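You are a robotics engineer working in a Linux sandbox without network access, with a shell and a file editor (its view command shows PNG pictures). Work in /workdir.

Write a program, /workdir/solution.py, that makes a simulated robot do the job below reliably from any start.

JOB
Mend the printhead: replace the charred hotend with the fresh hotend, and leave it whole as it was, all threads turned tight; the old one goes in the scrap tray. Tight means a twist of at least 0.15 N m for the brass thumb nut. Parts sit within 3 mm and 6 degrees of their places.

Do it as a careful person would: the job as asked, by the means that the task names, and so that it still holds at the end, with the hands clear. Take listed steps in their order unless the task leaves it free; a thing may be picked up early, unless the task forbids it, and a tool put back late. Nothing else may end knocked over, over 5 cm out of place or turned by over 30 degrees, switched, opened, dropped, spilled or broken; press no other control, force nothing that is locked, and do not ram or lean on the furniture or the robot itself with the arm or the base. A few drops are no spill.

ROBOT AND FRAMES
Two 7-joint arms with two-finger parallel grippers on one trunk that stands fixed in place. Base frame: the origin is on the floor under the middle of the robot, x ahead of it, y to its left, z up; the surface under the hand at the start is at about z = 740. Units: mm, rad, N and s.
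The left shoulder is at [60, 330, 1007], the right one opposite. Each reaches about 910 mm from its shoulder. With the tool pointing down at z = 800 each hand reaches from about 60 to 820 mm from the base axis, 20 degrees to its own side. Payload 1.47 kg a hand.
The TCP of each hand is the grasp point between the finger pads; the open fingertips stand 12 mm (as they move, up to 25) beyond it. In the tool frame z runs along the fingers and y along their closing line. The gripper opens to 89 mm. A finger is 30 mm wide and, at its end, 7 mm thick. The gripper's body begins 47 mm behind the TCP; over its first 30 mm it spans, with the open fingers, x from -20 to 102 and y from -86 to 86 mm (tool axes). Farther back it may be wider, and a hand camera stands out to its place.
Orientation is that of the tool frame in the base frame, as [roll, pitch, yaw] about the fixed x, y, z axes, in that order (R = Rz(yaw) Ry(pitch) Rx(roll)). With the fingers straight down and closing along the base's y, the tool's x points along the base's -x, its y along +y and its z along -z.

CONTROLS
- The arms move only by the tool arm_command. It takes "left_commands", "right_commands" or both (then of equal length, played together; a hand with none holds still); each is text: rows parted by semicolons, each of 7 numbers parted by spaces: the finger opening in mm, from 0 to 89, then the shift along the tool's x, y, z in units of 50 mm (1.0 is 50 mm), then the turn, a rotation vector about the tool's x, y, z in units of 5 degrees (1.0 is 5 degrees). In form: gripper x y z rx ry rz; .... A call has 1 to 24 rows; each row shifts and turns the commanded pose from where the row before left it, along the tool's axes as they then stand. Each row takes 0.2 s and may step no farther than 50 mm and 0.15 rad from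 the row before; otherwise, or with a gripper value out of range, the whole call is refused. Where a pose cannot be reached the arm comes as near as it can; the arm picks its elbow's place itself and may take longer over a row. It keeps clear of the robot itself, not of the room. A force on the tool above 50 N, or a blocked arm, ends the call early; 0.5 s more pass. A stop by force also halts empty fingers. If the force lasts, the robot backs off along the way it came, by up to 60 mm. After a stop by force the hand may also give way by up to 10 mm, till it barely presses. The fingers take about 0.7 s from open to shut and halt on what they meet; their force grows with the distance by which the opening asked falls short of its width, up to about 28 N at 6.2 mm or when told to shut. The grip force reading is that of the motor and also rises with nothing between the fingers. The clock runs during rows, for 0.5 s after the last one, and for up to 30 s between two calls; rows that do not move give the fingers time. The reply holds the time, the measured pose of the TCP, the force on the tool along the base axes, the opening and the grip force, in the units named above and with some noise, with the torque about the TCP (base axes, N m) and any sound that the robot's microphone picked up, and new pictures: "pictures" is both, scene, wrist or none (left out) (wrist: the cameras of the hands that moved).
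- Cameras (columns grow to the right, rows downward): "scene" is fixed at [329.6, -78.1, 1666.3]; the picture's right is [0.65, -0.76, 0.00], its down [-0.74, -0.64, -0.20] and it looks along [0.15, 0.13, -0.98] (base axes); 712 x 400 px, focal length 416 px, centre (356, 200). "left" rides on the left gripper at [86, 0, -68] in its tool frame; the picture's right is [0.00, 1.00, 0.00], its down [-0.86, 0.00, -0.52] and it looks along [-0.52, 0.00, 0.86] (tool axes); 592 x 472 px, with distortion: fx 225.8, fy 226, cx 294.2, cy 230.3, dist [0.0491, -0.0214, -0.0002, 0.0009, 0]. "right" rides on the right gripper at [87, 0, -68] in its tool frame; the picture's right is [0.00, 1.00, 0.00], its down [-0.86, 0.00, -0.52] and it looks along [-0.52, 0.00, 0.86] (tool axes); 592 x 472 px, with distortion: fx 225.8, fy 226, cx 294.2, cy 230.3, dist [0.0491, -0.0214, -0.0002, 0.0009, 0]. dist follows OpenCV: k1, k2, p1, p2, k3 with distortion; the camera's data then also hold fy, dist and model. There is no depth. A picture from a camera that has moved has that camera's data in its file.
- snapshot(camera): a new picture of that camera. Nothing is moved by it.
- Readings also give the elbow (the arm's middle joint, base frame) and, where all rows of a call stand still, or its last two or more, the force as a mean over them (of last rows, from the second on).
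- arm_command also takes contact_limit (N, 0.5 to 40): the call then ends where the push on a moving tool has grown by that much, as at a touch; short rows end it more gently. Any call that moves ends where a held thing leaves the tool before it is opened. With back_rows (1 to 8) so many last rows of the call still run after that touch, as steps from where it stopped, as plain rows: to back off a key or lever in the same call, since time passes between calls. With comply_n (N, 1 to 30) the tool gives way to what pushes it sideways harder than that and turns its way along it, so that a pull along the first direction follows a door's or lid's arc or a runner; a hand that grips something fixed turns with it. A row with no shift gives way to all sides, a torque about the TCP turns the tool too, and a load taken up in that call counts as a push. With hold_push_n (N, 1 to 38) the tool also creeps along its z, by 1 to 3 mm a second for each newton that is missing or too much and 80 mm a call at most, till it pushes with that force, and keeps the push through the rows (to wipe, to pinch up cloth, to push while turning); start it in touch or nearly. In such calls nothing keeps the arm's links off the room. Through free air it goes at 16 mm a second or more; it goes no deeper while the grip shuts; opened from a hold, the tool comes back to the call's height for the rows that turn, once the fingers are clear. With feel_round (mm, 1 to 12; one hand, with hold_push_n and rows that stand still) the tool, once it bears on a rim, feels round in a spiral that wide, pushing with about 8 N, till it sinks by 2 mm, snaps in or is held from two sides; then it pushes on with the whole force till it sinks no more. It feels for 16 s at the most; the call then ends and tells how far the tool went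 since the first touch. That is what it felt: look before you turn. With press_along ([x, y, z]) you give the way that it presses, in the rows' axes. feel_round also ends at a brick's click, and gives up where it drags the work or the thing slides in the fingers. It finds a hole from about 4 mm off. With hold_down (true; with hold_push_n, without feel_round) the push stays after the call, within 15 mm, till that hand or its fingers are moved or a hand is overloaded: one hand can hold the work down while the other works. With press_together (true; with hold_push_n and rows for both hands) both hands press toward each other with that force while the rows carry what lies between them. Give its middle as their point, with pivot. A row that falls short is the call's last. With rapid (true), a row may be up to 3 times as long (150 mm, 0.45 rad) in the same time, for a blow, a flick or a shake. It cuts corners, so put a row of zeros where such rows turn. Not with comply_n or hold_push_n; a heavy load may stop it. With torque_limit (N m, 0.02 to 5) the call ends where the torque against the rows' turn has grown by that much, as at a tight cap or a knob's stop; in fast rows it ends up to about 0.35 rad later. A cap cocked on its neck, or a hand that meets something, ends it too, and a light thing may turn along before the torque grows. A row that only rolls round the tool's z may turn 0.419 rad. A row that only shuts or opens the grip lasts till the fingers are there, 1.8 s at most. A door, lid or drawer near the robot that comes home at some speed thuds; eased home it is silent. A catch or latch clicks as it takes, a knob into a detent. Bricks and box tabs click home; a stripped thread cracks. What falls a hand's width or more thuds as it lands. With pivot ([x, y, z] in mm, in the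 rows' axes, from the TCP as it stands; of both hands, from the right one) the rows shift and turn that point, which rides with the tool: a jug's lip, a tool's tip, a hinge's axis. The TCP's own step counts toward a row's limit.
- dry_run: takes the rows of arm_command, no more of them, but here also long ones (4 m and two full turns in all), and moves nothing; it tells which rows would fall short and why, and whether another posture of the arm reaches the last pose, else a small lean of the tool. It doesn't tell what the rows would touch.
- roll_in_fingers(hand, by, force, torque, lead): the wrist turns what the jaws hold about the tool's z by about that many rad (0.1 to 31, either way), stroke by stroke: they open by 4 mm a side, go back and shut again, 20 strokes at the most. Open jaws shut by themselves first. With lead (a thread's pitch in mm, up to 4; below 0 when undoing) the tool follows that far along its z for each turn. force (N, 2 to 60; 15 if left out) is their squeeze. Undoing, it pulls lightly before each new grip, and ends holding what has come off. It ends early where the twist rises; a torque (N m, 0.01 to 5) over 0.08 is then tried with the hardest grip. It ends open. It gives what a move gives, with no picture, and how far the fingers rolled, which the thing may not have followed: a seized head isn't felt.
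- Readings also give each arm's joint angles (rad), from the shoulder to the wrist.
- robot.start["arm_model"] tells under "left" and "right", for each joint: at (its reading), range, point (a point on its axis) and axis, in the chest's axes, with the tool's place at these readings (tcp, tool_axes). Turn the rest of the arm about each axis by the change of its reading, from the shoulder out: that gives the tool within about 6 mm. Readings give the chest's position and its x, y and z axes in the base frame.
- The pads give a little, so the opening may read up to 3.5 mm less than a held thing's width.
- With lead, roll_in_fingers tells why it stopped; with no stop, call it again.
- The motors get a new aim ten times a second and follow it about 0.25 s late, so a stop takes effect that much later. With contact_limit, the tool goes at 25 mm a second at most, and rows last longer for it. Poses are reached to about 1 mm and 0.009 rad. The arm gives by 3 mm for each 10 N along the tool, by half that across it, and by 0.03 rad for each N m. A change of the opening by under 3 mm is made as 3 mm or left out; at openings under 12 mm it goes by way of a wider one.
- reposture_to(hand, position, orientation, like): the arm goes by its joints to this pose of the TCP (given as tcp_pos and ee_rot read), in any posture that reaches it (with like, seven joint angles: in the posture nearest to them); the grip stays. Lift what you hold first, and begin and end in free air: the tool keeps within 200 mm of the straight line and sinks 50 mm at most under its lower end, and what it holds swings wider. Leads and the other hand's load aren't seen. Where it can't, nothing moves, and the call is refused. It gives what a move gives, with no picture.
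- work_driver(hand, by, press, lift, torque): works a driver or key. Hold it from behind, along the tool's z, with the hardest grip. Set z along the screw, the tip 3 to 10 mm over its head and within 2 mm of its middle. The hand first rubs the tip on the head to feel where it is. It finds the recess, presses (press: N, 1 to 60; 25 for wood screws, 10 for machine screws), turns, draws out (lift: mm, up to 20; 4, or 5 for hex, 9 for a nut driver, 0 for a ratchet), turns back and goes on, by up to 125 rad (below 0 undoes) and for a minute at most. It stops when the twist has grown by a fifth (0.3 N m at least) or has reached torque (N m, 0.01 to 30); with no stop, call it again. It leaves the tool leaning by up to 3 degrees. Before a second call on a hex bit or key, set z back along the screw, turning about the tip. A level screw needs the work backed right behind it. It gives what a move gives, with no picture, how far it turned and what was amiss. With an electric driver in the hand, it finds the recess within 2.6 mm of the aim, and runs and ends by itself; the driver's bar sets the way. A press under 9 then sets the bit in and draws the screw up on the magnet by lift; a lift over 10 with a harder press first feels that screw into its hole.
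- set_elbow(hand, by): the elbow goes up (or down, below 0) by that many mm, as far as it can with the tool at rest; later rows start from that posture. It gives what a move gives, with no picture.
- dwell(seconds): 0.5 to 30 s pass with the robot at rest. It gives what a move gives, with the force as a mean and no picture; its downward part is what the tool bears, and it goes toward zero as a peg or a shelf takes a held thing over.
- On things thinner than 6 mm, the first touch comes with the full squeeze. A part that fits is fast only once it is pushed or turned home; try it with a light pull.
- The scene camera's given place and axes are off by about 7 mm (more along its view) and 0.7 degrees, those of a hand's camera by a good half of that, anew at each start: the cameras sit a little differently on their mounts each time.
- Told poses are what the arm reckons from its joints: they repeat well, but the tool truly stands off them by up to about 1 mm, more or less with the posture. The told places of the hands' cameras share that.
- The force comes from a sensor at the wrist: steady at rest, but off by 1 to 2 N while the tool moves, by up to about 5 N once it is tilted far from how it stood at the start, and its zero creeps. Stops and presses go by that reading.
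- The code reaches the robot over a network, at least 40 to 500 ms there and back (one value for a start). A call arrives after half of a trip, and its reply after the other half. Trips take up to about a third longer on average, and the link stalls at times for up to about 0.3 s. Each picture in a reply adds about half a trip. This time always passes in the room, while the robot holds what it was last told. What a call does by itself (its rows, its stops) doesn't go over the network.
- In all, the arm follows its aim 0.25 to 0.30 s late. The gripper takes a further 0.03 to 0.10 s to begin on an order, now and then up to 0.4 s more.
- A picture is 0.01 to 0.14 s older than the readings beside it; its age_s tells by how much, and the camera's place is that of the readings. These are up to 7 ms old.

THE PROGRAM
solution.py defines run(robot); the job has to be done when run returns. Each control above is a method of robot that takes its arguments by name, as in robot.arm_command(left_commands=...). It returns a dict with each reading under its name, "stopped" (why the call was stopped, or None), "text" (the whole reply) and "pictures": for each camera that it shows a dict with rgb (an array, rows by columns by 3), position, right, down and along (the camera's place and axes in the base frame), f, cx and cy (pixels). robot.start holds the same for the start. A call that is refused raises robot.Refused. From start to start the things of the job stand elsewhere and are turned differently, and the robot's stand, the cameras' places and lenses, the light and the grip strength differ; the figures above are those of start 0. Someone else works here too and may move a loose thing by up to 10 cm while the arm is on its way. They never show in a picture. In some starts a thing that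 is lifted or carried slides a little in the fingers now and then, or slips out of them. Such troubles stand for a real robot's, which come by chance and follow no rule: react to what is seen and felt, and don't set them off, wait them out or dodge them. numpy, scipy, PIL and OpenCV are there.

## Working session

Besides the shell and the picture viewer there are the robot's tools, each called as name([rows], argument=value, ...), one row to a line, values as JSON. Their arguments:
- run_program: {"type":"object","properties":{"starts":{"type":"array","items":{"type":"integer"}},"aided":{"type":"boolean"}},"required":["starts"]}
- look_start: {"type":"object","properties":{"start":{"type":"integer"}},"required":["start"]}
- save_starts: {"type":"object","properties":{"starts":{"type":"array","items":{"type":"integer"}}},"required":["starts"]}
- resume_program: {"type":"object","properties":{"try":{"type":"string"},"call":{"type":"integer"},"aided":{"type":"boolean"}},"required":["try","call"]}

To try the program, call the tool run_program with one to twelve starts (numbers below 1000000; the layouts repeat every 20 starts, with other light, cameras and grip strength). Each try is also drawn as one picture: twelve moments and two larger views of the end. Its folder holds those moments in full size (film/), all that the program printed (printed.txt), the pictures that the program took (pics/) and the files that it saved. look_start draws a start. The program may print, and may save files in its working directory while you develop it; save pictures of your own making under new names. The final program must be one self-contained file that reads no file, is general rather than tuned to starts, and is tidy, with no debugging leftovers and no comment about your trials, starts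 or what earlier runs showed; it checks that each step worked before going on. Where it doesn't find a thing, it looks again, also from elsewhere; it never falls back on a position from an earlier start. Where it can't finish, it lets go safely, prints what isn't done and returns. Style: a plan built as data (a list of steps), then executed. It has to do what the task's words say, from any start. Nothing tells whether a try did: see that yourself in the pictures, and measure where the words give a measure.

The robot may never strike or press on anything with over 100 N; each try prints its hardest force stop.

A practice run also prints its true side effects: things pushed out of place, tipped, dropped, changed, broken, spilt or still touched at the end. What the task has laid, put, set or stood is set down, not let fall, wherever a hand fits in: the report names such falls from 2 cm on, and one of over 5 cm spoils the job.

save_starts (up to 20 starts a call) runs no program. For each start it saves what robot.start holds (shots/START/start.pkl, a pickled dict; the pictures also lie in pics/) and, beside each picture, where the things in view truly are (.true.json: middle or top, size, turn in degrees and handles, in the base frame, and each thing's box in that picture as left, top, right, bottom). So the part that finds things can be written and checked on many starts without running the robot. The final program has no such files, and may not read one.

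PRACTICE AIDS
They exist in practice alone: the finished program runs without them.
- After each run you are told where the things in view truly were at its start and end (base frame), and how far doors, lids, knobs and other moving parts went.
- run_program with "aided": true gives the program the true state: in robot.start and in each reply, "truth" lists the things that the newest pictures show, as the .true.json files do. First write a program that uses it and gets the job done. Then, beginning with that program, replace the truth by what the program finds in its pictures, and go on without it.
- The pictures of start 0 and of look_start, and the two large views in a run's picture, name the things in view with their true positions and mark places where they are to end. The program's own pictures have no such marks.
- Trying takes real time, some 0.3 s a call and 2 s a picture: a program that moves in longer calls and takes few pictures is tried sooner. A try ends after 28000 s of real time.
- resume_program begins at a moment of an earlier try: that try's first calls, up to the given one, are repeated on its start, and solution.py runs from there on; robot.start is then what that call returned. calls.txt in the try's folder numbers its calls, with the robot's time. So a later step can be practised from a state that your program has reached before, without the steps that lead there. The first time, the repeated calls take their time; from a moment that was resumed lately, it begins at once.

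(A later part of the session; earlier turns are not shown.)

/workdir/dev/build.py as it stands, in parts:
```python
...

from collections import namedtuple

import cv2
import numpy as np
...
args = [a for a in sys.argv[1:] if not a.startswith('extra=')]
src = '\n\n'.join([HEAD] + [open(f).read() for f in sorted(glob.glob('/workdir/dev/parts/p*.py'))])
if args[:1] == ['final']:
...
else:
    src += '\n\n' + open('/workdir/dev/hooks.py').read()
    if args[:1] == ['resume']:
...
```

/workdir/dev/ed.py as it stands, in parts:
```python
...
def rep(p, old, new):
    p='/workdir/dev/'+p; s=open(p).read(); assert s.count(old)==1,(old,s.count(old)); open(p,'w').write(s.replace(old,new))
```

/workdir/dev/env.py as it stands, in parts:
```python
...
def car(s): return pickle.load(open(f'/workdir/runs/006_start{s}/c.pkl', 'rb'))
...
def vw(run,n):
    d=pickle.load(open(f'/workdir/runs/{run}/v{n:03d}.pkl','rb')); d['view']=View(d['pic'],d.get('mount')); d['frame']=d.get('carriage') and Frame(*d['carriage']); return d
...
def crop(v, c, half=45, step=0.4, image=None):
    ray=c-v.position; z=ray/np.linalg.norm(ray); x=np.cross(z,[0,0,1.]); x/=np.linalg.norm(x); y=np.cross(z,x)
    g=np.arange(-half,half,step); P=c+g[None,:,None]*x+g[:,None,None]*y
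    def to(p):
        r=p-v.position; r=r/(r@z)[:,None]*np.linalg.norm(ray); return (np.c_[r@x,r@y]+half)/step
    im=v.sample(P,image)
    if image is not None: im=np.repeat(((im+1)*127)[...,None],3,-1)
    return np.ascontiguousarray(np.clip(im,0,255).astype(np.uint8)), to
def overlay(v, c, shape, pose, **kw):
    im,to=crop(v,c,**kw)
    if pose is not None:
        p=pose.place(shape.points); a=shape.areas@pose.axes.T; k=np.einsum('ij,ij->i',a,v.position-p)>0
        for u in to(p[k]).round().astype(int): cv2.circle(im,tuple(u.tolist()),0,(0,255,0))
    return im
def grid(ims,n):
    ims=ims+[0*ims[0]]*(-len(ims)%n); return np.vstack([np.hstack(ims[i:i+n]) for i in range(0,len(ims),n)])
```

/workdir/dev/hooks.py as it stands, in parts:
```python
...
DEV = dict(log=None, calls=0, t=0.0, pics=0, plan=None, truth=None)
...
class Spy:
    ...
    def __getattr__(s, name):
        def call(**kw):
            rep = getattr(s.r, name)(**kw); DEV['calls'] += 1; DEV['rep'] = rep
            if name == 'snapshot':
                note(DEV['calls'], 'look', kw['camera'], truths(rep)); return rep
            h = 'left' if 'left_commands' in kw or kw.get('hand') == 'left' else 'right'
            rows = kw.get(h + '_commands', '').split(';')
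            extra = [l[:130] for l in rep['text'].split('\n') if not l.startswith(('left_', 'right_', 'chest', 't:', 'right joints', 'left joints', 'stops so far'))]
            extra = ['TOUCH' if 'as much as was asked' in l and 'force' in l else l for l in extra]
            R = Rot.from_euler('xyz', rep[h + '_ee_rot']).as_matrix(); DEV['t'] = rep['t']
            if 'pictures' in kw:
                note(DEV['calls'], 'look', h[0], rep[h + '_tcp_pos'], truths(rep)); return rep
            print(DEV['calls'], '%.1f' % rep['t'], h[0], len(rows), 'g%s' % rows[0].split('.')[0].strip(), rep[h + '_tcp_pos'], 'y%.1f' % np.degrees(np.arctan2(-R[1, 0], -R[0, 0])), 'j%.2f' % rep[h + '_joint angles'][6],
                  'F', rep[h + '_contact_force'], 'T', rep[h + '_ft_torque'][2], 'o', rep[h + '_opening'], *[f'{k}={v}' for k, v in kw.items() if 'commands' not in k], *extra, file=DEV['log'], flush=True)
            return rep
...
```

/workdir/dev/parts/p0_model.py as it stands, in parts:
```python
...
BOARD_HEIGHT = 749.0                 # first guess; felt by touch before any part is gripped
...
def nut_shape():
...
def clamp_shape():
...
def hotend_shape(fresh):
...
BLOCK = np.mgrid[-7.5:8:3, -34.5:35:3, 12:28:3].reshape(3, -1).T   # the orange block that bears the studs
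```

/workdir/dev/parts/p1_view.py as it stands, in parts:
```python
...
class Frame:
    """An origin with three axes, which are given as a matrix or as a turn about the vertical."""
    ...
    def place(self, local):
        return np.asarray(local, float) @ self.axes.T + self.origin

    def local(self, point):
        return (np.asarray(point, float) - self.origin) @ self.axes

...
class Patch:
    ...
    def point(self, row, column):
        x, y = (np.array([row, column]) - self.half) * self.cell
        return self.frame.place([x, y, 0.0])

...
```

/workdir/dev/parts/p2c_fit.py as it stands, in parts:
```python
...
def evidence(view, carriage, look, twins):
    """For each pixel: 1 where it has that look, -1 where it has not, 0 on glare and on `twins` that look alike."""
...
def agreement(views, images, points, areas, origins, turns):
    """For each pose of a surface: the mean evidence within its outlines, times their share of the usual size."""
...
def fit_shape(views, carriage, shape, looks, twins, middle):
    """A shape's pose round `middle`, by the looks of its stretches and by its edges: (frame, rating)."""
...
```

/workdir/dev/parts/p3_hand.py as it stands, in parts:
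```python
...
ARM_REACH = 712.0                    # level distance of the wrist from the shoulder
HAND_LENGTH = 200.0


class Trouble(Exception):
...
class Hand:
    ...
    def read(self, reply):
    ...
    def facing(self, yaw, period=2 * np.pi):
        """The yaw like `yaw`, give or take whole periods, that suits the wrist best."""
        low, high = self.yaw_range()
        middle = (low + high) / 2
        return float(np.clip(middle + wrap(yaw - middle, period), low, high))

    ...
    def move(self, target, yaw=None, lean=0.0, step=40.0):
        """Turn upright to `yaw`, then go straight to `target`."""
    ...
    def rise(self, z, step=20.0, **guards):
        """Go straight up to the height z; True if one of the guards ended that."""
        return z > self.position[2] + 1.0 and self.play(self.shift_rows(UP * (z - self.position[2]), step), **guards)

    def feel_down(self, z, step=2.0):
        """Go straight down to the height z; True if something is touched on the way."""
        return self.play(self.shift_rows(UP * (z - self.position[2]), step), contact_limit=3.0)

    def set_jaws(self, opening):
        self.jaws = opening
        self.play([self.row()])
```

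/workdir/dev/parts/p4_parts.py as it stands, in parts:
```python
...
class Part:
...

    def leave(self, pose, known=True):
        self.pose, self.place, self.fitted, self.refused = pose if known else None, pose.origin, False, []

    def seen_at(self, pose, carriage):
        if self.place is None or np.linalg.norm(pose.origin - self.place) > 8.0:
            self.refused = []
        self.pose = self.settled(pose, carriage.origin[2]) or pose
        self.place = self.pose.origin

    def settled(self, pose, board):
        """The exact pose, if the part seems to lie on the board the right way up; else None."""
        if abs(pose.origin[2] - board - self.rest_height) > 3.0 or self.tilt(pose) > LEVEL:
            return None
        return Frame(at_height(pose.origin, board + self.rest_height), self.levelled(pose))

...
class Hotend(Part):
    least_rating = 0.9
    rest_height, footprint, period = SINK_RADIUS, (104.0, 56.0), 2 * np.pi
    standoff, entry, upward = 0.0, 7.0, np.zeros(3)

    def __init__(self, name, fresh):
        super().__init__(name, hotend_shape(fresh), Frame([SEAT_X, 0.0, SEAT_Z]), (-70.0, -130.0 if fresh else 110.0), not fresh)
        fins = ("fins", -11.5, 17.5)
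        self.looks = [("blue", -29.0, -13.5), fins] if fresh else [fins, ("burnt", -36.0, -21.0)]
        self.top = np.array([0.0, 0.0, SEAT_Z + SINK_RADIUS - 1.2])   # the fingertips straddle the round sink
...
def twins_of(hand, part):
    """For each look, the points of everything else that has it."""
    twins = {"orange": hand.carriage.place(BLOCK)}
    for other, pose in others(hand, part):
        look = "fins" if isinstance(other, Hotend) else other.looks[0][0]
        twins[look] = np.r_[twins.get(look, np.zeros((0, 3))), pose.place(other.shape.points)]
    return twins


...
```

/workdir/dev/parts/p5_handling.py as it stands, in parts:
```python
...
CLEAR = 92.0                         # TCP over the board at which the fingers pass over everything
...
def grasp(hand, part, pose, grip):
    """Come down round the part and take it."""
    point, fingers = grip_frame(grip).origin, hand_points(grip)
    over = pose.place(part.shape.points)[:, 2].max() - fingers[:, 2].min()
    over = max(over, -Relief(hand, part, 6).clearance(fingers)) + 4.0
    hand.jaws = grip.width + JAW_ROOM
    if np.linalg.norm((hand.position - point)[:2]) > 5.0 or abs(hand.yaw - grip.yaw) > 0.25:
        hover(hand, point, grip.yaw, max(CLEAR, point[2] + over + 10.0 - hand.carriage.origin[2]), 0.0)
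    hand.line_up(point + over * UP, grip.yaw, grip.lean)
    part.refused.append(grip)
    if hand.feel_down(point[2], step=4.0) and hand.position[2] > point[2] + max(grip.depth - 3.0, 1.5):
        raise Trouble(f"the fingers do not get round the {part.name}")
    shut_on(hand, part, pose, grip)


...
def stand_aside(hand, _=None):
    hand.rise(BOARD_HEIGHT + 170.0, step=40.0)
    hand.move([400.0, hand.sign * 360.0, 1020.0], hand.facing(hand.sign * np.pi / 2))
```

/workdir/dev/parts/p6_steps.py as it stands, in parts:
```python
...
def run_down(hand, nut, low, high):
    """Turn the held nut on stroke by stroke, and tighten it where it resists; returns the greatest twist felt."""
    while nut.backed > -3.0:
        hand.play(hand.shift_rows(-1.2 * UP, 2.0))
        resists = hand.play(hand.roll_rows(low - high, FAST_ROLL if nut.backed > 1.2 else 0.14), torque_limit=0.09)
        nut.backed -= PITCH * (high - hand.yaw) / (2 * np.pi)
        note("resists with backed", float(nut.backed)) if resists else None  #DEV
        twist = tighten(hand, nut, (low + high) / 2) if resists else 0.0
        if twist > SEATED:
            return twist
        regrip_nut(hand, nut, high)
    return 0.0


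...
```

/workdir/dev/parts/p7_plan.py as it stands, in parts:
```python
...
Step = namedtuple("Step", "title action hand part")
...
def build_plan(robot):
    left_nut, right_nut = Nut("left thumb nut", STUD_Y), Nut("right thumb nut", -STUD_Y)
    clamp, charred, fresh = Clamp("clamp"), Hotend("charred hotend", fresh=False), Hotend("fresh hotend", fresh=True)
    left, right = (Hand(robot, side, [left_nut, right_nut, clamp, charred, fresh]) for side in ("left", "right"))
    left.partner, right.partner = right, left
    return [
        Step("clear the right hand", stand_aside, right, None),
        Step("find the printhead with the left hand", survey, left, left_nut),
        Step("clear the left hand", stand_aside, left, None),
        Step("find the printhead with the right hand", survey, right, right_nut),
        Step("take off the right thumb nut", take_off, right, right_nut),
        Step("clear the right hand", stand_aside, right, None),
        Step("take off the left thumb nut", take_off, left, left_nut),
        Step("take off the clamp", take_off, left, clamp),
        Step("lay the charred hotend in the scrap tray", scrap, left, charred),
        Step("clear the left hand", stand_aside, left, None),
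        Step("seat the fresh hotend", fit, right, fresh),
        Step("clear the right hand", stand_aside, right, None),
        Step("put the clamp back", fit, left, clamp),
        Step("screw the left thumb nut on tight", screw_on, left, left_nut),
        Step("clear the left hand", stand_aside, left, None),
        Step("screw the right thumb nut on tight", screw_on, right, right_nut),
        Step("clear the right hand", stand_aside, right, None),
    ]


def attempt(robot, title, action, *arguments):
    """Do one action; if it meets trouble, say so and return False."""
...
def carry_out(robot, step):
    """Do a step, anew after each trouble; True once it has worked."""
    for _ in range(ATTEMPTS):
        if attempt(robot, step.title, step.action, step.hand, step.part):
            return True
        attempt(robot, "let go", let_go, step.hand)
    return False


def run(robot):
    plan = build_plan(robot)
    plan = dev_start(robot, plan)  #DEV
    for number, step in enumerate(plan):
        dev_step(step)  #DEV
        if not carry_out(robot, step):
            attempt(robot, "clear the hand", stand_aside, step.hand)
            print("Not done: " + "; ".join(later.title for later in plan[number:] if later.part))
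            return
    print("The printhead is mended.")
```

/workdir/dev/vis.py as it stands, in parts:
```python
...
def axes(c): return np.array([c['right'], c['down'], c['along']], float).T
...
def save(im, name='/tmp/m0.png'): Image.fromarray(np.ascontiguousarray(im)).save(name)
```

```bash
cd /workdir/dev; cat parts/p2c_fit.py; sed -n 1,40p parts/p2_find.py; cd ../runs; grep -B1 'LOCATED char' 014_start*/log.txt | grep -v '^--' | cut -c1-150 | paste - - | awk '{$1="";print}' | cut -c1-200
```

```text
def in_white_light(view, carriage):
    """The picture with its colour cast taken out, as the board shows that."""
    spots = carriage.place(np.mgrid[-120:121:6, -360:361:6, :1].reshape(3, -1).T)
    colours = view.sample(spots)
    colours = colours[view.shows(spots) & colour_mask(colours[None], "board")[0] & (grey(colours) > 0.6 * np.median(grey(colours)))]
    tint = np.median(colours / grey(colours)[:, None], axis=0) if len(colours) > 50 else BOARD_TINT
    return view.rgb * (BOARD_TINT / tint).astype(np.float32)


def evidence(view, carriage, look, twins):
    """For each pixel: 1 where it has that look, -1 where it has not, 0 on glare and on `twins` that look alike."""
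    rgb = in_white_light(view, carriage)
    if look == "fins":
        light, window = grey(rgb), np.ones((5, 5), np.uint8)
        bright, dark = (cv2.morphologyEx(light, kind, window) for kind in (cv2.MORPH_CLOSE, cv2.MORPH_OPEN))
        image = np.clip(12.0 * cv2.morphologyEx((bright - dark) / (bright + 40.0), cv2.MORPH_OPEN, window) - 1.6, -1, 1)
    else:
        image = np.where(colour_mask(rgb, look), 1.0, np.where(view.rgb.max(-1) > 190, 0.0, -1.0))
    known = np.zeros(image.shape, np.uint8)
    for point in twins[view.shows(twins)] if len(twins) else []:
        size = 2.8 * view.focal[0] / ((point - view.position) @ view.axes[:, 2])
        cv2.circle(known, np.round(view.project(point)).astype(int).tolist(), int(size + 1), 1, -1)
    return cv2.GaussianBlur(np.where(known, np.minimum(image, 0.0), image).astype(np.float32), (0, 0), 0.8)


def densest_place(views, images, middle):
    """The middle of the largest lump round `middle` that has the look in most views, or None."""
    grid = middle + np.moveaxis(np.mgrid[-50:51:2, -50:51:2, -12:65:2], 0, -1)
    votes = sum(view.sample(grid.reshape(len(grid), -1, 3), image) for view, image in zip(views, images))
    labels, count = ndimage.label(votes.reshape(grid.shape[:3]) > max(0.7 * votes.max(), 0.25 * len(views)))
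    return grid[labels == 1 + np.argmax(np.bincount(labels.ravel())[1:])].mean(0) if count else None


def agreement(views, images, points, areas, origins, turns):
    """For each pose of a surface: the mean evidence within its outlines, times their share of the usual size."""
    points, areas = points @ turns.transpose(0, 2, 1) + origins[:, None], areas @ turns.transpose(0, 2, 1)
    total = 0.0
    for view, image in zip(views, images):
        sight = view.position - origins
        facing = np.maximum(areas @ (sight / np.linalg.norm(sight, axis=1, keepdims=True))[..., None], 0.0)[..., 0]
        total = total + (facing * view.sample(points, image)).sum(1)
    return 4.0 * total / len(views) / np.linalg.norm(areas[0], axis=1).sum()


def sharpness(views, shape, origins, turns):
    """For each pose of a shape: how well the pictures show its edges there."""
    pairs = np.array([edge[:2] for edge in shape.edges])
    total = 0.0
    for view in views:
        sight = np.einsum("nji,nj->ni", turns, view.position - origins)
        sight /= np.linalg.norm(sight, axis=1, keepdims=True)
        rolls = Rot.from_euler("x", -np.arctan2(sight[:, 1:2], sight[:, 2:3]) * shape.turned).as_matrix()
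        colours = view.sample(pairs.reshape(-1, 3) @ (turns @ rolls).transpose(0, 2, 1) + origins[:, None])
        colours = colours.reshape(len(origins), *pairs.shape)
        steps = (colours[:, :, 0] - colours[:, :, 1]) / (colours.mean((2, 4))[..., None] + 30.0)
        for edge, step in zip(shape.edges, steps.transpose(1, 0, 2, 3)):
            contrast = np.abs(step).mean(-1) if edge.channel is None else step @ edge.channel
            shown = 1.0 if edge.normal is None else np.clip(3.0 * (sight @ edge.normal), 0.0, 1.0)
            total = total + edge.weight * shown * np.tanh(2 * contrast).mean(-1)
    return total / len(views) / sum(max(edge.weight, 0.0) * (1.0 if edge.normal is None else 0.5) for edge in shape.edges)


def best_pose(rate, origins, turns, shape, first_step):
    """Improve the best of some poses by ever smaller random steps: (frame, rating)."""
    random = np.random.default_rng(0)
    arms = np.sqrt(np.sum(shape.points.var(0)) - shape.points.var(0))
    best = np.argsort(-rate(origins, turns))[:16]
    for size in np.geomspace(first_step, 0.12, 22):
        steps = size * random.normal(size=(len(best), 24, 6)) * (random.random((len(best), 24, 6)) < 0.5)
        steps[:, 0] = 0.0
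        origins = (origins[best, None] + steps[..., :3] @ turns[best].transpose(0, 2, 1)).reshape(-1, 3)
        turns = np.repeat(turns[best], 24, 0) @ Rot.from_rotvec((steps[..., 3:] / arms).reshape(-1, 3)).as_matrix()
        ratings = rate(origins, turns)
        best = 24 * np.arange(len(best)) + ratings.reshape(-1, 24).argmax(1)
    winner = best[np.argmax(ratings[best])]
    return Frame(origins[winner], turns[winner]), float(ratings[winner])


def fit_shape(views, carriage, shape, looks, twins, middle):
    """A shape's pose round `middle`, by the looks of its stretches and by its edges: (frame, rating)."""
    stretches = []
    for look, first, last in looks:
        chosen = (shape.points[:, 0] > first) & (shape.points[:, 0] < last)
        images = [evidence(view, carriage, look, twins.get(look, [])) for view in views]
        stretches.append((images, shape.points[chosen], shape.areas[chosen]))

    def by_looks(origins, turns):
        return np.mean([agreement(views, *stretch, origins, turns) for stretch in stretches], axis=0)

    def by_all(origins, turns):
        return by_looks(origins, turns) + 2.0 * sharpness(views, shape, origins, turns)

    seed, anchor = densest_place(views, stretches[0][0], middle), stretches[0][1].mean(0)
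    if seed is None:
        return None, 0.0
    turns = Rot.random(1500, random_state=0).as_matrix()
    rough, _ = best_pose(by_looks, seed - turns @ anchor, turns, shape, 4.0)
    random = np.random.default_rng(0)
    near = rough.axes @ Rot.from_rotvec(random.normal(size=(1500, 3)) * [0, 0.15, 0.15]).as_matrix()
    turns = np.r_[turns, near @ Rot.from_euler("x", random.uniform(-np.pi, np.pi, (1500, 1))).as_matrix()]
    pose, _ = best_pose(by_all, rough.place(anchor) - turns @ anchor + random.normal(size=(3000, 3)), turns, shape, 2.0)
    turns = pose.axes @ Rot.from_euler("zx", np.pi / 2 * np.mgrid[0:4:2, :4].reshape(2, -1).T).as_matrix()
    pose, rating = best_pose(by_all, np.tile(pose.origin, (16, 1)), np.tile(turns, (2, 1, 1)), shape, 2.0)
    note("fit", np.round([agreement(views, *stretch, pose.origin[None], pose.axes[None])[0] for stretch in stretches] + [sharpness(views, shape, pose.origin[None], pose.axes[None])[0], rating], 2))  #DEV
    return pose, rating
# ---------------------------------------------------------------------------
# Finding things
# ---------------------------------------------------------------------------

BOARD_TINT = np.array([0.9, 1.0, 1.1])   # the board's colour in white light


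def colour_mask(rgb, name):
    hue, sat, value = hsv(rgb)
    if name == "board":
        return (rgb[..., 2] > 1.02 * rgb[..., 0]) & (sat < 0.5) & (value > 0.16) & (value < 0.8)
    low, high, least_sat, least_value = {
        "brass": (32, 62, 0.5, 0.12), "orange": (8, 32, 0.55, 0.2), "blue": (200, 232, 0.52, 0.12),
        "burnt": (6, 34, 0.22, 0.1), "red": (338, 369, 0.55, 0.15)}[name]
    return ((hue - low) % 360 < high - low) & (sat > least_sat) & (value > least_value)


def blobs(patch, mask, least, most):
    """The connected parts of a mask with an area in range (mm^2): (middle, area, points), largest first."""
    count, labels, stats, middles = cv2.connectedComponentsWithStats((mask & patch.seen).astype(np.uint8))
    found = []
    for k in range(1, count):
        area = stats[k, cv2.CC_STAT_AREA] * patch.cell ** 2
        if least <= area <= most:
            found.append((patch.point(*middles[k][::-1]), area, patch.points[labels == k]))
    return sorted(found, key=lambda blob: -blob[1])


def board_share(view, middle, radius):
    """How much of a ring round `middle` shows the board."""
    points = ring(middle, radius, 72)
    return float(np.mean(colour_mask(view.sample(points)[None], "board")[0] & view.shows(points)))


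def guess_carriages(view, board):
    """Rough places of the carriage: orange and brass things that have the board all round them."""
    patch = Patch(view, [560.0, 0.0, board + NUT_SEAT], (330, 520), 2.0)
    mask = colour_mask(patch.rgb, "orange") | colour_mask(patch.rgb, "brass")
    mask = ndimage.binary_closing(ndimage.binary_opening(mask), iterations=2)
    rated = [(board_share(view, view.on_level(middle, board), 100.0), at_height(middle, board))
 fit [0.05 0.57 0.41 1.13] 014_start1/log.txt:# LOCATED char [ 3.54 190.13 15.29] az 0 tilt 3 rating 1.131 ('err', [0.2, -0.0, 1.1], -90.0, 0)
 fit [0.73 0.52 0.6 1.82] 014_start10/log.txt:# LOCATED char [ 2.55 189.46 15.63] az -1 tilt 2 rating 1.82 ('err', [0.0, -0.0, 1.4], -91.0, 0)
 fit [0.61 1.04 0.23 1.28] 014_start11/log.txt:# LOCATED char [-20.86 -2.73 18.7 ] az 147 tilt 23 rating 1.277 ('err', [3.0, -2.8, -7.8], -90.0, 0)
 fit [0.8 0.12 0.39 1.24] 014_start11/log.txt:# LOCATED char [-23.53 -0.75 21.84] az 0 tilt 13 rating 1.237 ('err', [1.4, 0.2, -4.7], -90.0, 11)
 fit [0.81 0.59 0.63 1.97] 014_start11/log.txt:# LOCATED char [ 2.08 192.83 14.97] az -179 tilt 2 rating 1.968 ('err', [-0.5, -0.2, 0.4], 91.0, 0)
 fit [0.58 0.62 0.52 1.64] 014_start13/log.txt:# LOCATED char [ 1. 188.84 14.57] az -0 tilt 2 rating 1.637 ('err', [1.1, 0.1, 0.4], -90.0, 0)
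 fit [0.24 0.63 0.42 1.28] 014_start16/log.txt:# LOCATED char [ 3.12 187.99 15.03] az -1 tilt 3 rating 1.279 ('err', [1.1, -0.2, 0.8], -91.0, 0)
 fit [0.05 0.4 0.4 1.04] 014_start18/log.txt:# LOCATED char [ 1.77 189.81 15.4 ] az -1 tilt 3 rating 1.035 ('err', [0.6, 0.9, 0.9], -90.0, 0)
 fit [0.74 0.49 0.69 2. ] 014_start19/log.txt:# LOCATED char [-48.97 2.58 23.51] az -1 tilt 4 rating 1.996 ('err', [0.3, 0.4, 1.5], -92.0, 18)
 fit [0.71 0.51 0.56 1.74] 014_start19/log.txt:# LOCATED char [ 2.64 189.33 14.99] az -2 tilt 2 rating 1.738 ('err', [0.8, -0.2, 1.0], -91.0, 18)
 fit [0.77 0.52 0.59 1.82] 014_start3/log.txt:# LOCATED char [ 3.7 190.14 15.25] az -1 tilt 3 rating 1.821 ('err', [0.3, -0.5, 0.3], -90.0, 0)
 fit [0.12 0.55 0.41 1.15] 014_start5/log.txt:# LOCATED char [ 2.33 187.91 15.09] az 1 tilt 2 rating 1.153 ('err', [-0.1, 0.4, 1.2], -90.0, 0)
 fit [0.82 0.42 0.72 2.06] 014_start6/log.txt:# LOCATED char [-25.68 0.03 27.92] az 1 tilt 9 rating 2.056 ('err', [0.1, 1.0, 0.9], -92.0, 20)
 fit [0.78 0.59 0.63 1.95] 014_start6/log.txt:# LOCATED char [ 6.53 190.47 15.61] az 0 tilt 1 rating 1.952 ('err', [0.2, 0.8, 1.6], -90.0, 18)
 fit [0.78 0.56 0.63 1.93] 014_start7/log.txt:# LOCATED char [ 2.96 189.89 14.87] az 1 tilt 1 rating 1.934 ('err', [0.4, -1.1, 0.6], -89.0, 0)
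```

```bash
cd /workdir/dev; cat > /tmp/b2.py <<'E'
exec(open('/workdir/dev/env.py').read())
ims=[]
shape=hotend_shape(False)
for run,k in (('014_start18',0),('014_start1',0),('014_start11',0),('014_start11',1)):
    L=[eval(l) for l in open(f'/workdir/runs/{run}/located.txt')]
    L=[l for l in L if 'charred' in l['part']][k]
    pose=Frame(*L['pose'])
    for n in L['looks'][:3]:
        d=vw(run,n); v=d['view']
        ims.append(overlay(v,np.array(L['truth']['centre']),shape,pose if n==L['looks'][2] else None,half=45,step=0.4))
        if n!=L['looks'][2]:
            ims.append(crop(v,np.array(L['truth']['centre']),half=45,step=0.4,image=evidence(v,d['frame'],'fins',[]))[0])
    ims.append(crop(v,np.array(L['truth']['centre']),half=45,step=0.4,image=evidence(v,d['frame'],'burnt',[]))[0])
save(grid(ims,6))
E
python3 /tmp/b2.py
```

```text
(no output)
```

View /tmp/m0.png

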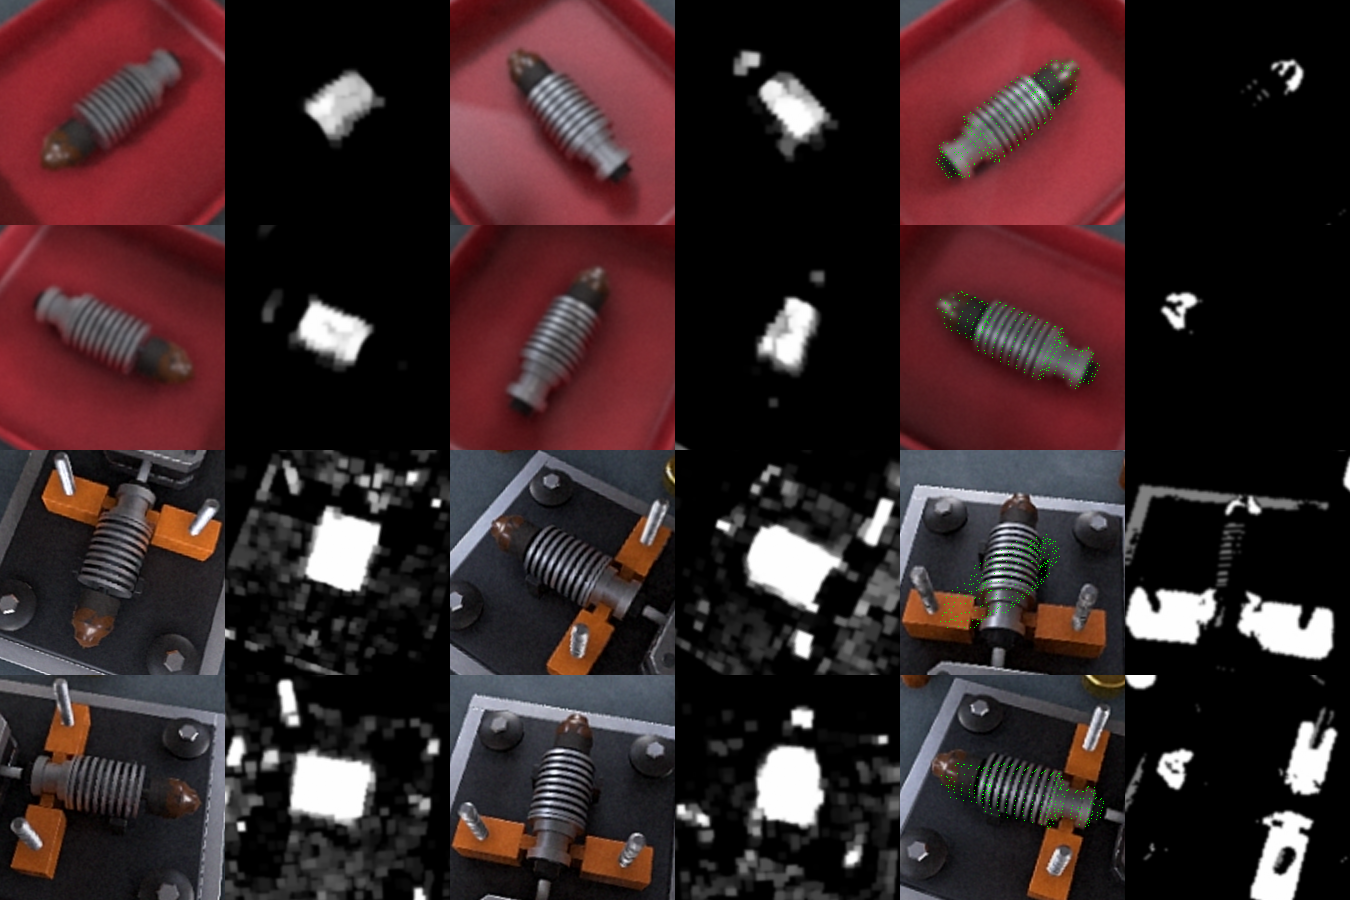

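```bash
cd /workdir/dev; cat /tmp/a9.py; cat ed.py; python3 - <<'E'
from ed import *
P='/workdir/dev/parts/'
# posture
rep(P+'p3_hand.py', '''HAND_LENGTH = 200.0
''', '''HAND_LENGTH = 200.0
ELBOW_UP = [0.0, -0.5, 0.0, 2.3, 0.0, 1.3]   # from this posture the arm stretches out with no joint at its end
''')
rep(P+'p3_hand.py', '''    def set_jaws(self, opening):''', '''    def raise_elbow(self):
        """Take the posture with the elbow up, at the same pose; where that is refused, the arm stays as it is."""
        with suppress(self.robot.Refused):
            self.read(self.robot.reposture_to(hand=self.side, position=self.position.tolist(), like=[*ELBOW_UP, float(self.wrist)],
                                              orientation=Rot.from_matrix(self.tool.axes).as_euler("xyz").tolist()))

    def set_jaws(self, opening):''')
rep('/workdir/dev/build.py', 'from collections import namedtuple\n', 'from collections import namedtuple\nfrom contextlib import suppress\n')
rep(P+'p5_handling.py', '''    hand.rise(BOARD_HEIGHT + 170.0, step=40.0)
    hand.move([400.0, hand.sign * 360.0, 1020.0], hand.facing(hand.sign * np.pi / 2))''', '''    hand.rise(BOARD_HEIGHT + CLEAR)
    hand.move([400.0, hand.sign * 360.0, 1020.0], hand.facing(hand.sign * np.pi / 2))
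    hand.raise_elbow()''')
rep(P+'p7_plan.py', '''        Step("find the printhead with the left hand"''', '''        Step("clear the left hand", stand_aside, left, None),
        Step("find the printhead with the left hand"''')
rep(P+'p7_plan.py', '''        attempt(robot, "let go", let_go, step.hand)
''', '''        attempt(robot, "let go", let_go, step.hand)
        attempt(robot, "clear the hand", stand_aside, step.hand)
''')
rep(P+'p7_plan.py', '''            attempt(robot, "clear the hand", stand_aside, step.hand)
            print(''', '''            print(''')
# refused grips
rep(P+'p4_parts.py', '''    def leave(self, pose, known=True):
        self.pose, self.place, self.fitted, self.refused = pose if known else None, pose.origin, False, []

    def seen_at(self, pose, carriage):
        if self.place is None or np.linalg.norm(pose.origin - self.place) > 8.0:
            self.refused = []
        self.pose = self.settled(pose, carriage.origin[2]) or pose
        self.place = self.pose.origin
''', '''    def leave(self, pose, known=True):
        if self.place is None or np.linalg.norm(pose.origin - self.place) > 8.0:
            self.refused = []
        self.pose, self.place, self.fitted = pose if known else None, pose.origin, False

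    def seen_at(self, pose, carriage):
        self.leave(self.settled(pose, carriage.origin[2]) or pose)
''')
rep(P+'p5_handling.py', '''    if hand.feel_down(point[2], step=4.0) and hand.position[2] > point[2] + max(grip.depth - 3.0, 1.5):''',
'''    if hand.feel_down(point[2], step=4.0) and hand.position[2] > point[2] + (2.0 if grip.usual else max(grip.depth - 3.0, 1.5)):''')
rep(P+'p6_steps.py', '''    while nut.backed > -3.0:
''', '''    for _ in range(13):
''')
# look-alikes
rep(P+'p4_parts.py', '''        twins[look] = np.r_[twins.get(look, np.zeros((0, 3))), pose.place(other.shape.points)]
    return twins''', '''        twins[look] = np.r_[twins.get(look, np.zeros((0, 3))), pose.place(other.shape.points)]
    return dict(twins, burnt=np.r_[twins["orange"], twins.get("brass", np.zeros((0, 3)))])''')
E
grep -n "twins_of" parts/*.py
```

```text
exec(open('/workdir/dev/env.py').read())
from multiprocessing import Pool
shape=nut_shape()
jobs=[]
for f in sorted(glob.glob('/workdir/runs/01[2-9]_start*/located.txt')):
    for l in open(f):
        e=eval(l)
        if 'nut' in e['part'] and e['truth'] and e['rating']>0.5: jobs.append((f.split('/')[-2],e))
def job(a):
    run,e=a; ds=[vw(run,n) for n in e['looks']]; views=[d['view'] for d in ds]; car=ds[0]['frame']
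    tw={'brass':np.concatenate([Frame(*p).place(shape.points) for n,p in e['others'] if 'nut' in n] or [np.zeros((0,3))])}
    t=time.time(); pose,r=fit_shape(views,car,shape,[('brass',-99,99)],tw,np.array(e['place'])); t=time.time()-t
    images=[evidence(v,car,'brass',tw['brass']) for v in views]
    def rate(o,T): return agreement(views,images,shape.points,shape.areas,o,T)+2*sharpness(views,shape,o,T)
    rng=np.random.default_rng(1); flip=pose.axes@turn_z(np.pi)
    p2,r2=best_pose(rate,pose.origin+rng.normal(size=(300,3))*2,np.repeat(flip[None],300,0),shape,1.0)
    return f"{run} {e['looks'][0]} true t{e['truth']['tilt']} tilt {np.degrees(np.arccos(pose.axes[2,0])):.0f} err {pose.origin-e['truth']['centre']} z {car.local(pose.origin)[2]:.1f} r {r:.2f} | other tilt {np.degrees(np.arccos(p2.axes[2,0])):.0f} z {car.local(p2.origin)[2]:.1f} r {r2:.2f}  {t:.1f}s"
cv2.setNumThreads(1)
with Pool(2) as P: print('\n'.join(P.map(job,jobs)))
def sub(p, a, b, new):
    p='/workdir/dev/'+p; s=open(p).read(); i=s.index(a); j=s.index(b,i) if b else len(s)
    open(p,'w').write(s[:i]+new+s[j:])
def rep(p, old, new):
    p='/workdir/dev/'+p; s=open(p).read(); assert s.count(old)==1,(old,s.count(old)); open(p,'w').write(s.replace(old,new))
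parts/p4_parts.py:190:def twins_of(hand, part):
parts/p5_handling.py:51:    image = evidence(view, hand.carriage, look, twins_of(hand, part).get(look, []))
parts/p5_handling.py:80:        pose, rating = fit_shape(views, hand.carriage, part.shape, part.looks, twins_of(hand, part), place)Traceback (most recent call last):
  File "<stdin>", line 4, in <module>
  File "/workdir/dev/ed.py", line 5, in rep
    p='/workdir/dev/'+p; s=open(p).read(); assert s.count(old)==1,(old,s.count(old)); open(p,'w').write(s.replace(old,new))
                           ~~~~^^^
FileNotFoundError: [Errno 2] No such file or directory: '/workdir/dev//workdir/dev/parts/p3_hand.py'
```

```bash
cd /workdir/dev; python3 - <<'E'
from ed import *
P='parts/'
rep(P+'p3_hand.py', '''HAND_LENGTH = 200.0
''', '''HAND_LENGTH = 200.0
ELBOW_UP = [0.0, -0.5, 0.0, 2.3, 0.0, 1.3]   # from this posture the arm stretches out with no joint at its end
''')
rep(P+'p3_hand.py', '''    def set_jaws(self, opening):''', '''    def raise_elbow(self):
        """Take the posture with the elbow up, at the same pose; where that is refused, the arm stays as it is."""
        angles, like = Rot.from_matrix(self.tool.axes).as_euler("xyz").tolist(), [*ELBOW_UP, float(self.wrist)]
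        with suppress(self.robot.Refused):
            self.read(self.robot.reposture_to(hand=self.side, position=self.position.tolist(), orientation=angles, like=like))

    def set_jaws(self, opening):''')
rep('build.py', 'from collections import namedtuple\n', 'from collections import namedtuple\nfrom contextlib import suppress\n')
rep(P+'p5_handling.py', '''    hand.rise(BOARD_HEIGHT + 170.0, step=40.0)
    hand.move([400.0, hand.sign * 360.0, 1020.0], hand.facing(hand.sign * np.pi / 2))''', '''    hand.rise(BOARD_HEIGHT + CLEAR)
    hand.move([400.0, hand.sign * 360.0, 1020.0], hand.facing(hand.sign * np.pi / 2))
    hand.raise_elbow()''')
rep(P+'p7_plan.py', '''        Step("find the printhead with the left hand"''', '''        Step("clear the left hand", stand_aside, left, None),
        Step("find the printhead with the left hand"''')
rep(P+'p7_plan.py', '''        attempt(robot, "let go", let_go, step.hand)
''', '''        attempt(robot, "let go", let_go, step.hand)
        attempt(robot, "clear the hand", stand_aside, step.hand)
''')
rep(P+'p7_plan.py', '''            attempt(robot, "clear the hand", stand_aside, step.hand)
            print(''', '''            print(''')
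rep(P+'p4_parts.py', '''    def leave(self, pose, known=True):
        self.pose, self.place, self.fitted, self.refused = pose if known else None, pose.origin, False, []

    def seen_at(self, pose, carriage):
        if self.place is None or np.linalg.norm(pose.origin - self.place) > 8.0:
            self.refused = []
        self.pose = self.settled(pose, carriage.origin[2]) or pose
        self.place = self.pose.origin
''', '''    def leave(self, pose, known=True):
        if self.place is None or np.linalg.norm(pose.origin - self.place) > 8.0:
            self.refused = []
        self.pose, self.place, self.fitted = pose if known else None, pose.origin, False

    def seen_at(self, pose, carriage):
        self.leave(self.settled(pose, carriage.origin[2]) or pose)
''')
rep(P+'p5_handling.py', '''    if hand.feel_down(point[2], step=4.0) and hand.position[2] > point[2] + max(grip.depth - 3.0, 1.5):''',
'''    spare = 2.0 if grip.usual else max(grip.depth - 3.0, 1.5)
    if hand.feel_down(point[2], step=4.0) and hand.position[2] > point[2] + spare:''')
rep(P+'p6_steps.py', '''    while nut.backed > -3.0:
''', '''    for _ in range(13):
''')
rep(P+'p4_parts.py', '''        twins[look] = np.r_[twins.get(look, np.zeros((0, 3))), pose.place(other.shape.points)]
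    return twins''', '''        twins[look] = np.r_[twins[look], pose.place(other.shape.points)]
    return dict(twins, burnt=np.r_[twins["orange"], twins["brass"]])''')
rep(P+'p4_parts.py', '''    twins = {"orange": hand.carriage.place(BLOCK)}
''', '''    twins = dict(dict.fromkeys(("brass", "blue", "fins"), np.zeros((0, 3))), orange=hand.carriage.place(BLOCK))
''')
rep(P+'p5_handling.py', 'twins_of(hand, part).get(look, [])', 'twins_of(hand, part)[look]')
rep(P+'p2c_fit.py', 'twins.get(look, [])', 'twins[look]')
rep(P+'p2c_fit.py', '''    return pose, rating
''', '''    missing = any(agreement(views, *stretch, pose.origin[None], pose.axes[None])[0] < -0.4 for stretch in stretches)
    return pose, 0.0 if missing else rating
''')
rep(P+'p4_parts.py', 'least_rating = 0.9', 'least_rating = 0.7')
rep('hooks.py', "            h = 'left' if", "            if name == 'reposture_to':\n                note(DEV['calls'], 'reposture', rep[kw['hand'] + '_joint angles']); return rep\n            h = 'left' if")
E
cat > /tmp/b3.py <<'E'
exec(open('/workdir/dev/env.py').read())
from multiprocessing import Pool
SH={'nut':nut_shape(),'clamp':clamp_shape(),'fresh':hotend_shape(True),'charred':hotend_shape(False)}
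LK={'nut':[('brass',-99,99)],'clamp':[('orange',-99,99)],'fresh':[("blue", -29.0, -13.5),("fins", -11.5, 17.5)],'charred':[("fins", -11.5, 17.5),("burnt", -36.0, -21.0)]}
def kind(n): return [k for k in SH if k in n][0]
jobs=[]
for f in sorted(glob.glob('/workdir/runs/%s_start*/located.txt'%sys.argv[2])):
    for l in open(f):
        e=eval(l)
        if sys.argv[1] in e['part'] and e['truth']: jobs.append((f.split('/')[-2],e))
AS=sys.argv[3] if len(sys.argv)>3 else None
def job(a):
    run,e=a; ds=[vw(run,n) for n in e['looks']]; views=[d['view'] for d in ds]; car=ds[0]['frame']; k=AS or kind(e['part'])
    tw=dict(dict.fromkeys(('brass','blue','fins'),np.zeros((0,3))),orange=car.place(BLOCK))
    for n,p in e['others']:
        lk={'nut':'brass','clamp':'orange'}.get(kind(n),'fins'); tw[lk]=np.r_[tw[lk],Frame(*p).place(SH[kind(n)].points)]
    tw['burnt']=np.r_[tw['orange'],tw['brass']]
    out=[]
    global note
    note=lambda *a: out.append(a[1])
    pose,r=fit_shape(views,car,SH[k],LK[k],tw,np.array(e['place']))
    if pose is None: return f'{run} none'
    return f"{run} {e['looks'][0]} at {car.local(e['truth']['centre']).round()} true y{e['truth']['yaw']} t{e['truth']['tilt']} | az {np.degrees(pose.yaw):.0f} el {np.degrees(np.arcsin(pose.axes[2,0])):.0f} err {(pose.origin-e['truth']['centre']).round(1)} r {r:.2f} was {e['rating']:.2f} {out[-1]}"
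cv2.setNumThreads(1)
with Pool(2) as P: print('\n'.join(P.map(job,jobs)))
E
python3 /tmp/b3.py charred '01[0-4]' | grep -v ' 19[0-9]\. \| 18[0-9]\. '; python3 /tmp/b3.py fresh '014' charred | head -5
```

```text
013_start3 170 at [-49.  -1.  23.] true y-93.0 t2 | az -3 el 4 err [0.1 0.4 1.1] r 2.02 was 2.02 [0.77 0.47 0.7  2.02]
013_start3 196 at [ -2. 158.  15.] true y93.0 t133 | az 4 el 2 err [ 0.1 -0.1  1. ] r 1.93 was 1.93 [0.77 0.47 0.66 1.93]
014_start11 171 at [-24.   0.  27.] true y-90.0 t0 | az 0 el 1 err [ 0.4 -0.2  0.8] r 2.01 was 1.28 [0.83 0.39 0.7  2.01]
014_start11 190 at [-25.  -1.  27.] true y-90.0 t11 | az 0 el 2 err [0.3 0.5 0.6] r 2.08 was 1.24 [0.83 0.61 0.68 2.08]
014_start19 172 at [-49.   2.  22.] true y-92.0 t18 | az -1 el 4 err [0.3 0.4 1.5] r 2.00 was 2.00 [0.74 0.49 0.69 2.  ]
014_start6 170 at [-26.  -1.  27.] true y-92.0 t20 | az 1 el 8 err [0. 1. 1.] r 2.08 was 2.06 [0.82 0.45 0.72 2.08]
014_start1 199 at [ -47. -138.   10.] true y-15.0 t0 | az 75 el 3 err [-0.1  0.6  1. ] r 0.00 was 2.11 [ 0.83 -0.56  0.61  1.36]
014_start10 189 at [  47. -243.   10.] true y-99.0 t0 | az -10 el 3 err [ 0.7 -0.4  1.3] r 0.00 was 1.84 [ 0.65 -0.44  0.48  1.06]
014_start11 231 at [ -90. -121.    9.] true y80.0 t0 | az -29 el 74 err [-3.1 -1.3  0.2] r 0.64 was 1.76 [ 0.43 -0.29  0.28  0.64]
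014_start13 189 at [ -20. -250.   10.] true y-133.0 t0 | az -43 el 2 err [ 0.2 -0.5  1.1] r 1.10 was 1.83 [ 0.62 -0.4   0.49  1.1 ]
014_start16 189 at [  -1. -222.   10.] true y-78.0 t0 | az 77 el 83 err [-1.  -1.5 -5.8] r 0.29 was 1.44 [ 0.09 -0.27  0.19  0.29]
```

```bash
cd /workdir/runs; python3 - <<'E'
import glob,re
rows={}
for f in glob.glob('01[1-4]_start*/log.txt'):
    L=open(f).read().split('\n')
    for a,b in zip(L,L[1:]):
        if a.startswith('# fit') and 'LOCATED' in b:
            v=[float(x) for x in a[7:-1].split()]; k=b.split()[2]
            rows.setdefault(k,[]).append((min(v[:-2]),v,f[:11],b[b.find('rating'):][:70]))
for k,r in rows.items():
    print(k,len(r))
    for x in sorted(r)[:5]: print('  ',x[1:])
E
```

```text
char 30
   ([0.05, 0.4, 0.4, 1.04], '014_start18', "rating 1.035 ('err', [0.6, 0.9, 0.9], -90.0, 0)")
   ([0.05, 0.57, 0.41, 1.13], '014_start1/', "rating 1.131 ('err', [0.2, -0.0, 1.1], -90.0, 0)")
   ([0.08, 0.56, 0.41, 1.15], '013_start5/', "rating 1.149 ('err', [0.0, 0.6, 0.7], -90.0, 0)")
   ([0.09, 0.62, 0.41, 1.18], '013_start1/', "rating 1.175 ('err', [0.4, 0.6, 1.1], -91.0, 0)")
   ([0.12, 0.55, 0.41, 1.15], '014_start5/', "rating 1.153 ('err', [-0.1, 0.4, 1.2], -90.0, 0)")
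fresh 70
   ([0.67, 0.21, 0.49, 1.42], '013_start16', "rating 1.422 ('err', [0.8, -0.4, 1.3], -78.0, 0)")
   ([0.67, 0.23, 0.49, 1.44], '014_start16', "rating 1.44 ('err', [0.9, -0.2, 1.1], -78.0, 0)")
   ([0.73, 0.25, 0.48, 1.45], '012_start6/', "rating 1.447 ('err', [-2.8, 0.2, 0.2], 72.0, 45)")
   ([0.54, 0.44, 0.59, 1.67], '012_start3/', "rating 1.672 ('err', [0.3, 0.4, 1.4], 180.0, 61)")
   ([0.65, 0.48, 0.53, 1.61], '012_start3/', "rating 1.614 ('err', [1.1, -0.2, 2.3], 89.0, 141)")
clamp 38
   ([-0.28, 0.43, 0.57], '012_start6/', "rating 0.57 ('err', [-1.1, -10.8, -16.5], -91.0, 0)")
   ([-0.27, 0.4, 0.54], '012_start6/', "rating 0.54 ('err', [2.0, -11.8, -15.5], -91.0, 0)")
   ([-0.26, 0.37, 0.47], '012_start6/', "rating 0.475 ('err', [-0.4, -18.1, -20.0], -91.0, 0)")
   ([-0.26, 0.39, 0.53], '012_start6/', "rating 0.528 ('err', [-0.1, -19.5, -20.5], -91.0, 0)")
   ([-0.25, 0.37, 0.49], '012_start6/', "rating 0.486 ('err', [-0.8, -17.7, -19.8], -91.0, 0)")
nut 55
   ([0.09, 0.74, 1.58], '012_start6/', "rating 1.577 ('err', [-0.3, 1.3, -0.0], -8.0, 0)")
   ([0.57, 0.72, 2.02], '012_start3/', "rating 2.02 ('err', [-0.5, 0.0, -0.5], -11.0, 0)")
   ([0.61, 0.54, 1.68], '013_start6/', "rating 1.682 ('err', [0.1, 0.7, -0.8], 167.0, 152)")
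   ([0.62, 0.74, 2.1], '012_start6/', "rating 2.104 ('err', [0.4, 0.2, 0.2], -52.0, 0)")
   ([0.64, 0.66, 1.96], '013_start11', "rating 1.955 ('err', [-1.1, -0.3, 0.0], -100.0, 0)")
```

```bash
cd /workdir/dev; python3 - <<'E'
from ed import *
P='parts/'
rep(P+'p2c_fit.py', '''        image = np.clip(12.0 * cv2.morphologyEx((bright - dark) / (bright + 40.0), cv2.MORPH_OPEN, window) - 1.6, -1, 1)
''', '''        ripple = cv2.morphologyEx((bright - dark) / (bright + 40.0), cv2.MORPH_OPEN, window)
        image = np.clip(4.0 * ripple / np.clip(np.percentile(ripple, 99.8), 0.16, 0.33) - 1.6, -1, 1)
''')
rep(P+'p2c_fit.py', '< -0.4 for', '< -0.25 for')
E
python3 /tmp/b3.py charred '014' | cut -c1-170; python3 /tmp/b3.py fresh '014_*' 2>/dev/null; python3 /tmp/b3.py fresh '014' | grep -v start5 | cut -c1-170
```

```text
014_start1 184 at [  3. 190.  14.] true y-90.0 t0 | az 0 el 3 err [ 0.2 -0.   1.1] r 1.30 was 1.13 [0.39 0.57 0.41 1.3 ]
014_start10 174 at [  3. 189.  14.] true y-91.0 t0 | az -1 el 2 err [-0.   0.   1.3] r 1.82 was 1.82 [0.73 0.52 0.6  1.82]
014_start11 171 at [-24.   0.  27.] true y-90.0 t0 | az 0 el 1 err [ 0.4 -0.2  0.8] r 2.01 was 1.28 [0.83 0.39 0.7  2.01]
014_start11 190 at [-25.  -1.  27.] true y-90.0 t11 | az -0 el 2 err [0.3 0.5 0.5] r 2.08 was 1.24 [0.83 0.61 0.68 2.08]
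014_start11 216 at [  3. 193.  15.] true y91.0 t0 | az -179 el 2 err [-0.5 -0.2  0.4] r 1.97 was 1.97 [0.81 0.59 0.63 1.97]
014_start13 174 at [ -0. 189.  14.] true y-90.0 t0 | az -0 el 2 err [1.1 0.1 0.4] r 1.64 was 1.64 [0.59 0.62 0.52 1.64]
014_start16 174 at [  2. 188.  14.] true y-91.0 t0 | az -1 el 3 err [ 1.1 -0.2  0.8] r 1.40 was 1.28 [0.48 0.63 0.42 1.4 ]
014_start18 174 at [  1. 189.  15.] true y-90.0 t0 | az -1 el 2 err [0.5 0.9 0.9] r 1.24 was 1.04 [0.46 0.4  0.4  1.24]
014_start19 172 at [-49.   2.  22.] true y-92.0 t18 | az -1 el 4 err [0.3 0.3 1.5] r 2.00 was 2.00 [0.74 0.49 0.69 2.  ]
014_start19 198 at [  2. 189.  14.] true y-91.0 t18 | az -2 el 2 err [ 0.9 -0.2  0.9] r 1.74 was 1.74 [0.72 0.51 0.56 1.74]
014_start3 174 at [  3. 191.  15.] true y-90.0 t0 | az -0 el 2 err [ 0.3 -0.5  0.4] r 1.82 was 1.82 [0.78 0.52 0.59 1.82]
014_start5 174 at [  2. 187.  14.] true y-90.0 t0 | az 1 el 2 err [-0.1  0.5  1.1] r 1.32 was 1.15 [0.46 0.54 0.41 1.32]
014_start6 170 at [-26.  -1.  27.] true y-92.0 t20 | az 1 el 8 err [0.  0.9 1. ] r 2.08 was 2.06 [0.82 0.45 0.72 2.08]
014_start6 196 at [  6. 190.  14.] true y-90.0 t18 | az 0 el 1 err [0.2 0.7 1.6] r 1.95 was 1.95 [0.78 0.59 0.63 1.95]
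014_start7 174 at [  3. 191.  14.] true y-89.0 t0 | az 1 el 1 err [ 0.3 -1.1  0.6] r 1.93 was 1.93 [0.79 0.56 0.63 1.93]

014_start1 199 at [ -47. -138.   10.] true y-15.0 t0 | az 75 el 3 err [-0.1  0.5  1. ] r 2.11 was 2.11 [0.69 0.83 0.68 2.11]
014_start10 189 at [  47. -243.   10.] true y-99.0 t0 | az -10 el 3 err [ 0.6 -0.4  1.4] r 1.84 was 1.84 [0.67 0.66 0.59 1.84]
014_start11 231 at [ -90. -121.    9.] true y80.0 t0 | az 170 el 1 err [ 0.2 -0.7  1.4] r 1.76 was 1.76 [0.61 0.66 0.56 1.76]
014_start13 189 at [ -20. -250.   10.] true y-133.0 t0 | az -42 el 2 err [ 0.1 -0.4  1.1] r 1.85 was 1.83 [0.64 0.66 0.6  1.85]
014_start16 189 at [  -1. -222.   10.] true y-78.0 t0 | az 12 el 3 err [ 0.9 -0.3  1. ] r 1.60 was 1.44 [0.66 0.56 0.5  1.6 ]
014_start18 189 at [ -16. -242.   10.] true y-86.0 t0 | az 5 el 2 err [0.6 0.9 1.2] r 1.89 was 1.88 [0.67 0.7  0.6  1.89]
014_start19 213 at [ -39. -205.   10.] true y95.0 t0 | az -175 el 2 err [ 0.3 -0.7  1. ] r 2.00 was 2.00 [0.64 0.8  0.64 2.  ]
014_start3 189 at [ -49. -171.   10.] true y134.0 t0 | az -136 el 2 err [0.4 0.6 1.6] r 1.68 was 1.63 [0.64 0.6  0.53 1.68]
014_start6 211 at [ -73. -183.   10.] true y-171.0 t0 | az -82 el 2 err [ 0.4 -0.5  1.1] r 2.23 was 2.23 [0.66 0.87 0.73 2.23]
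014_start7 189 at [  21. -192.   11.] true y126.0 t0 | az -144 el 2 err [-0.8 -0.8  0.5] r 2.13 was 2.13 [0.68 0.84 0.69 2.13]
014_start7 213 at [  63. -265.   11.] true y-47.0 t100 | az -139 el 2 err [-1.6 -0.9  1.1] r 2.18 was 2.18 [0.62 0.87 0.72 2.18]
014_start7 238 at [ -70. -132.   11.] true y91.0 t107 | az 1 el 2 err [-0.2 -0.4  0.9] r 2.03 was 2.03 [0.62 0.77 0.67 2.03]
```

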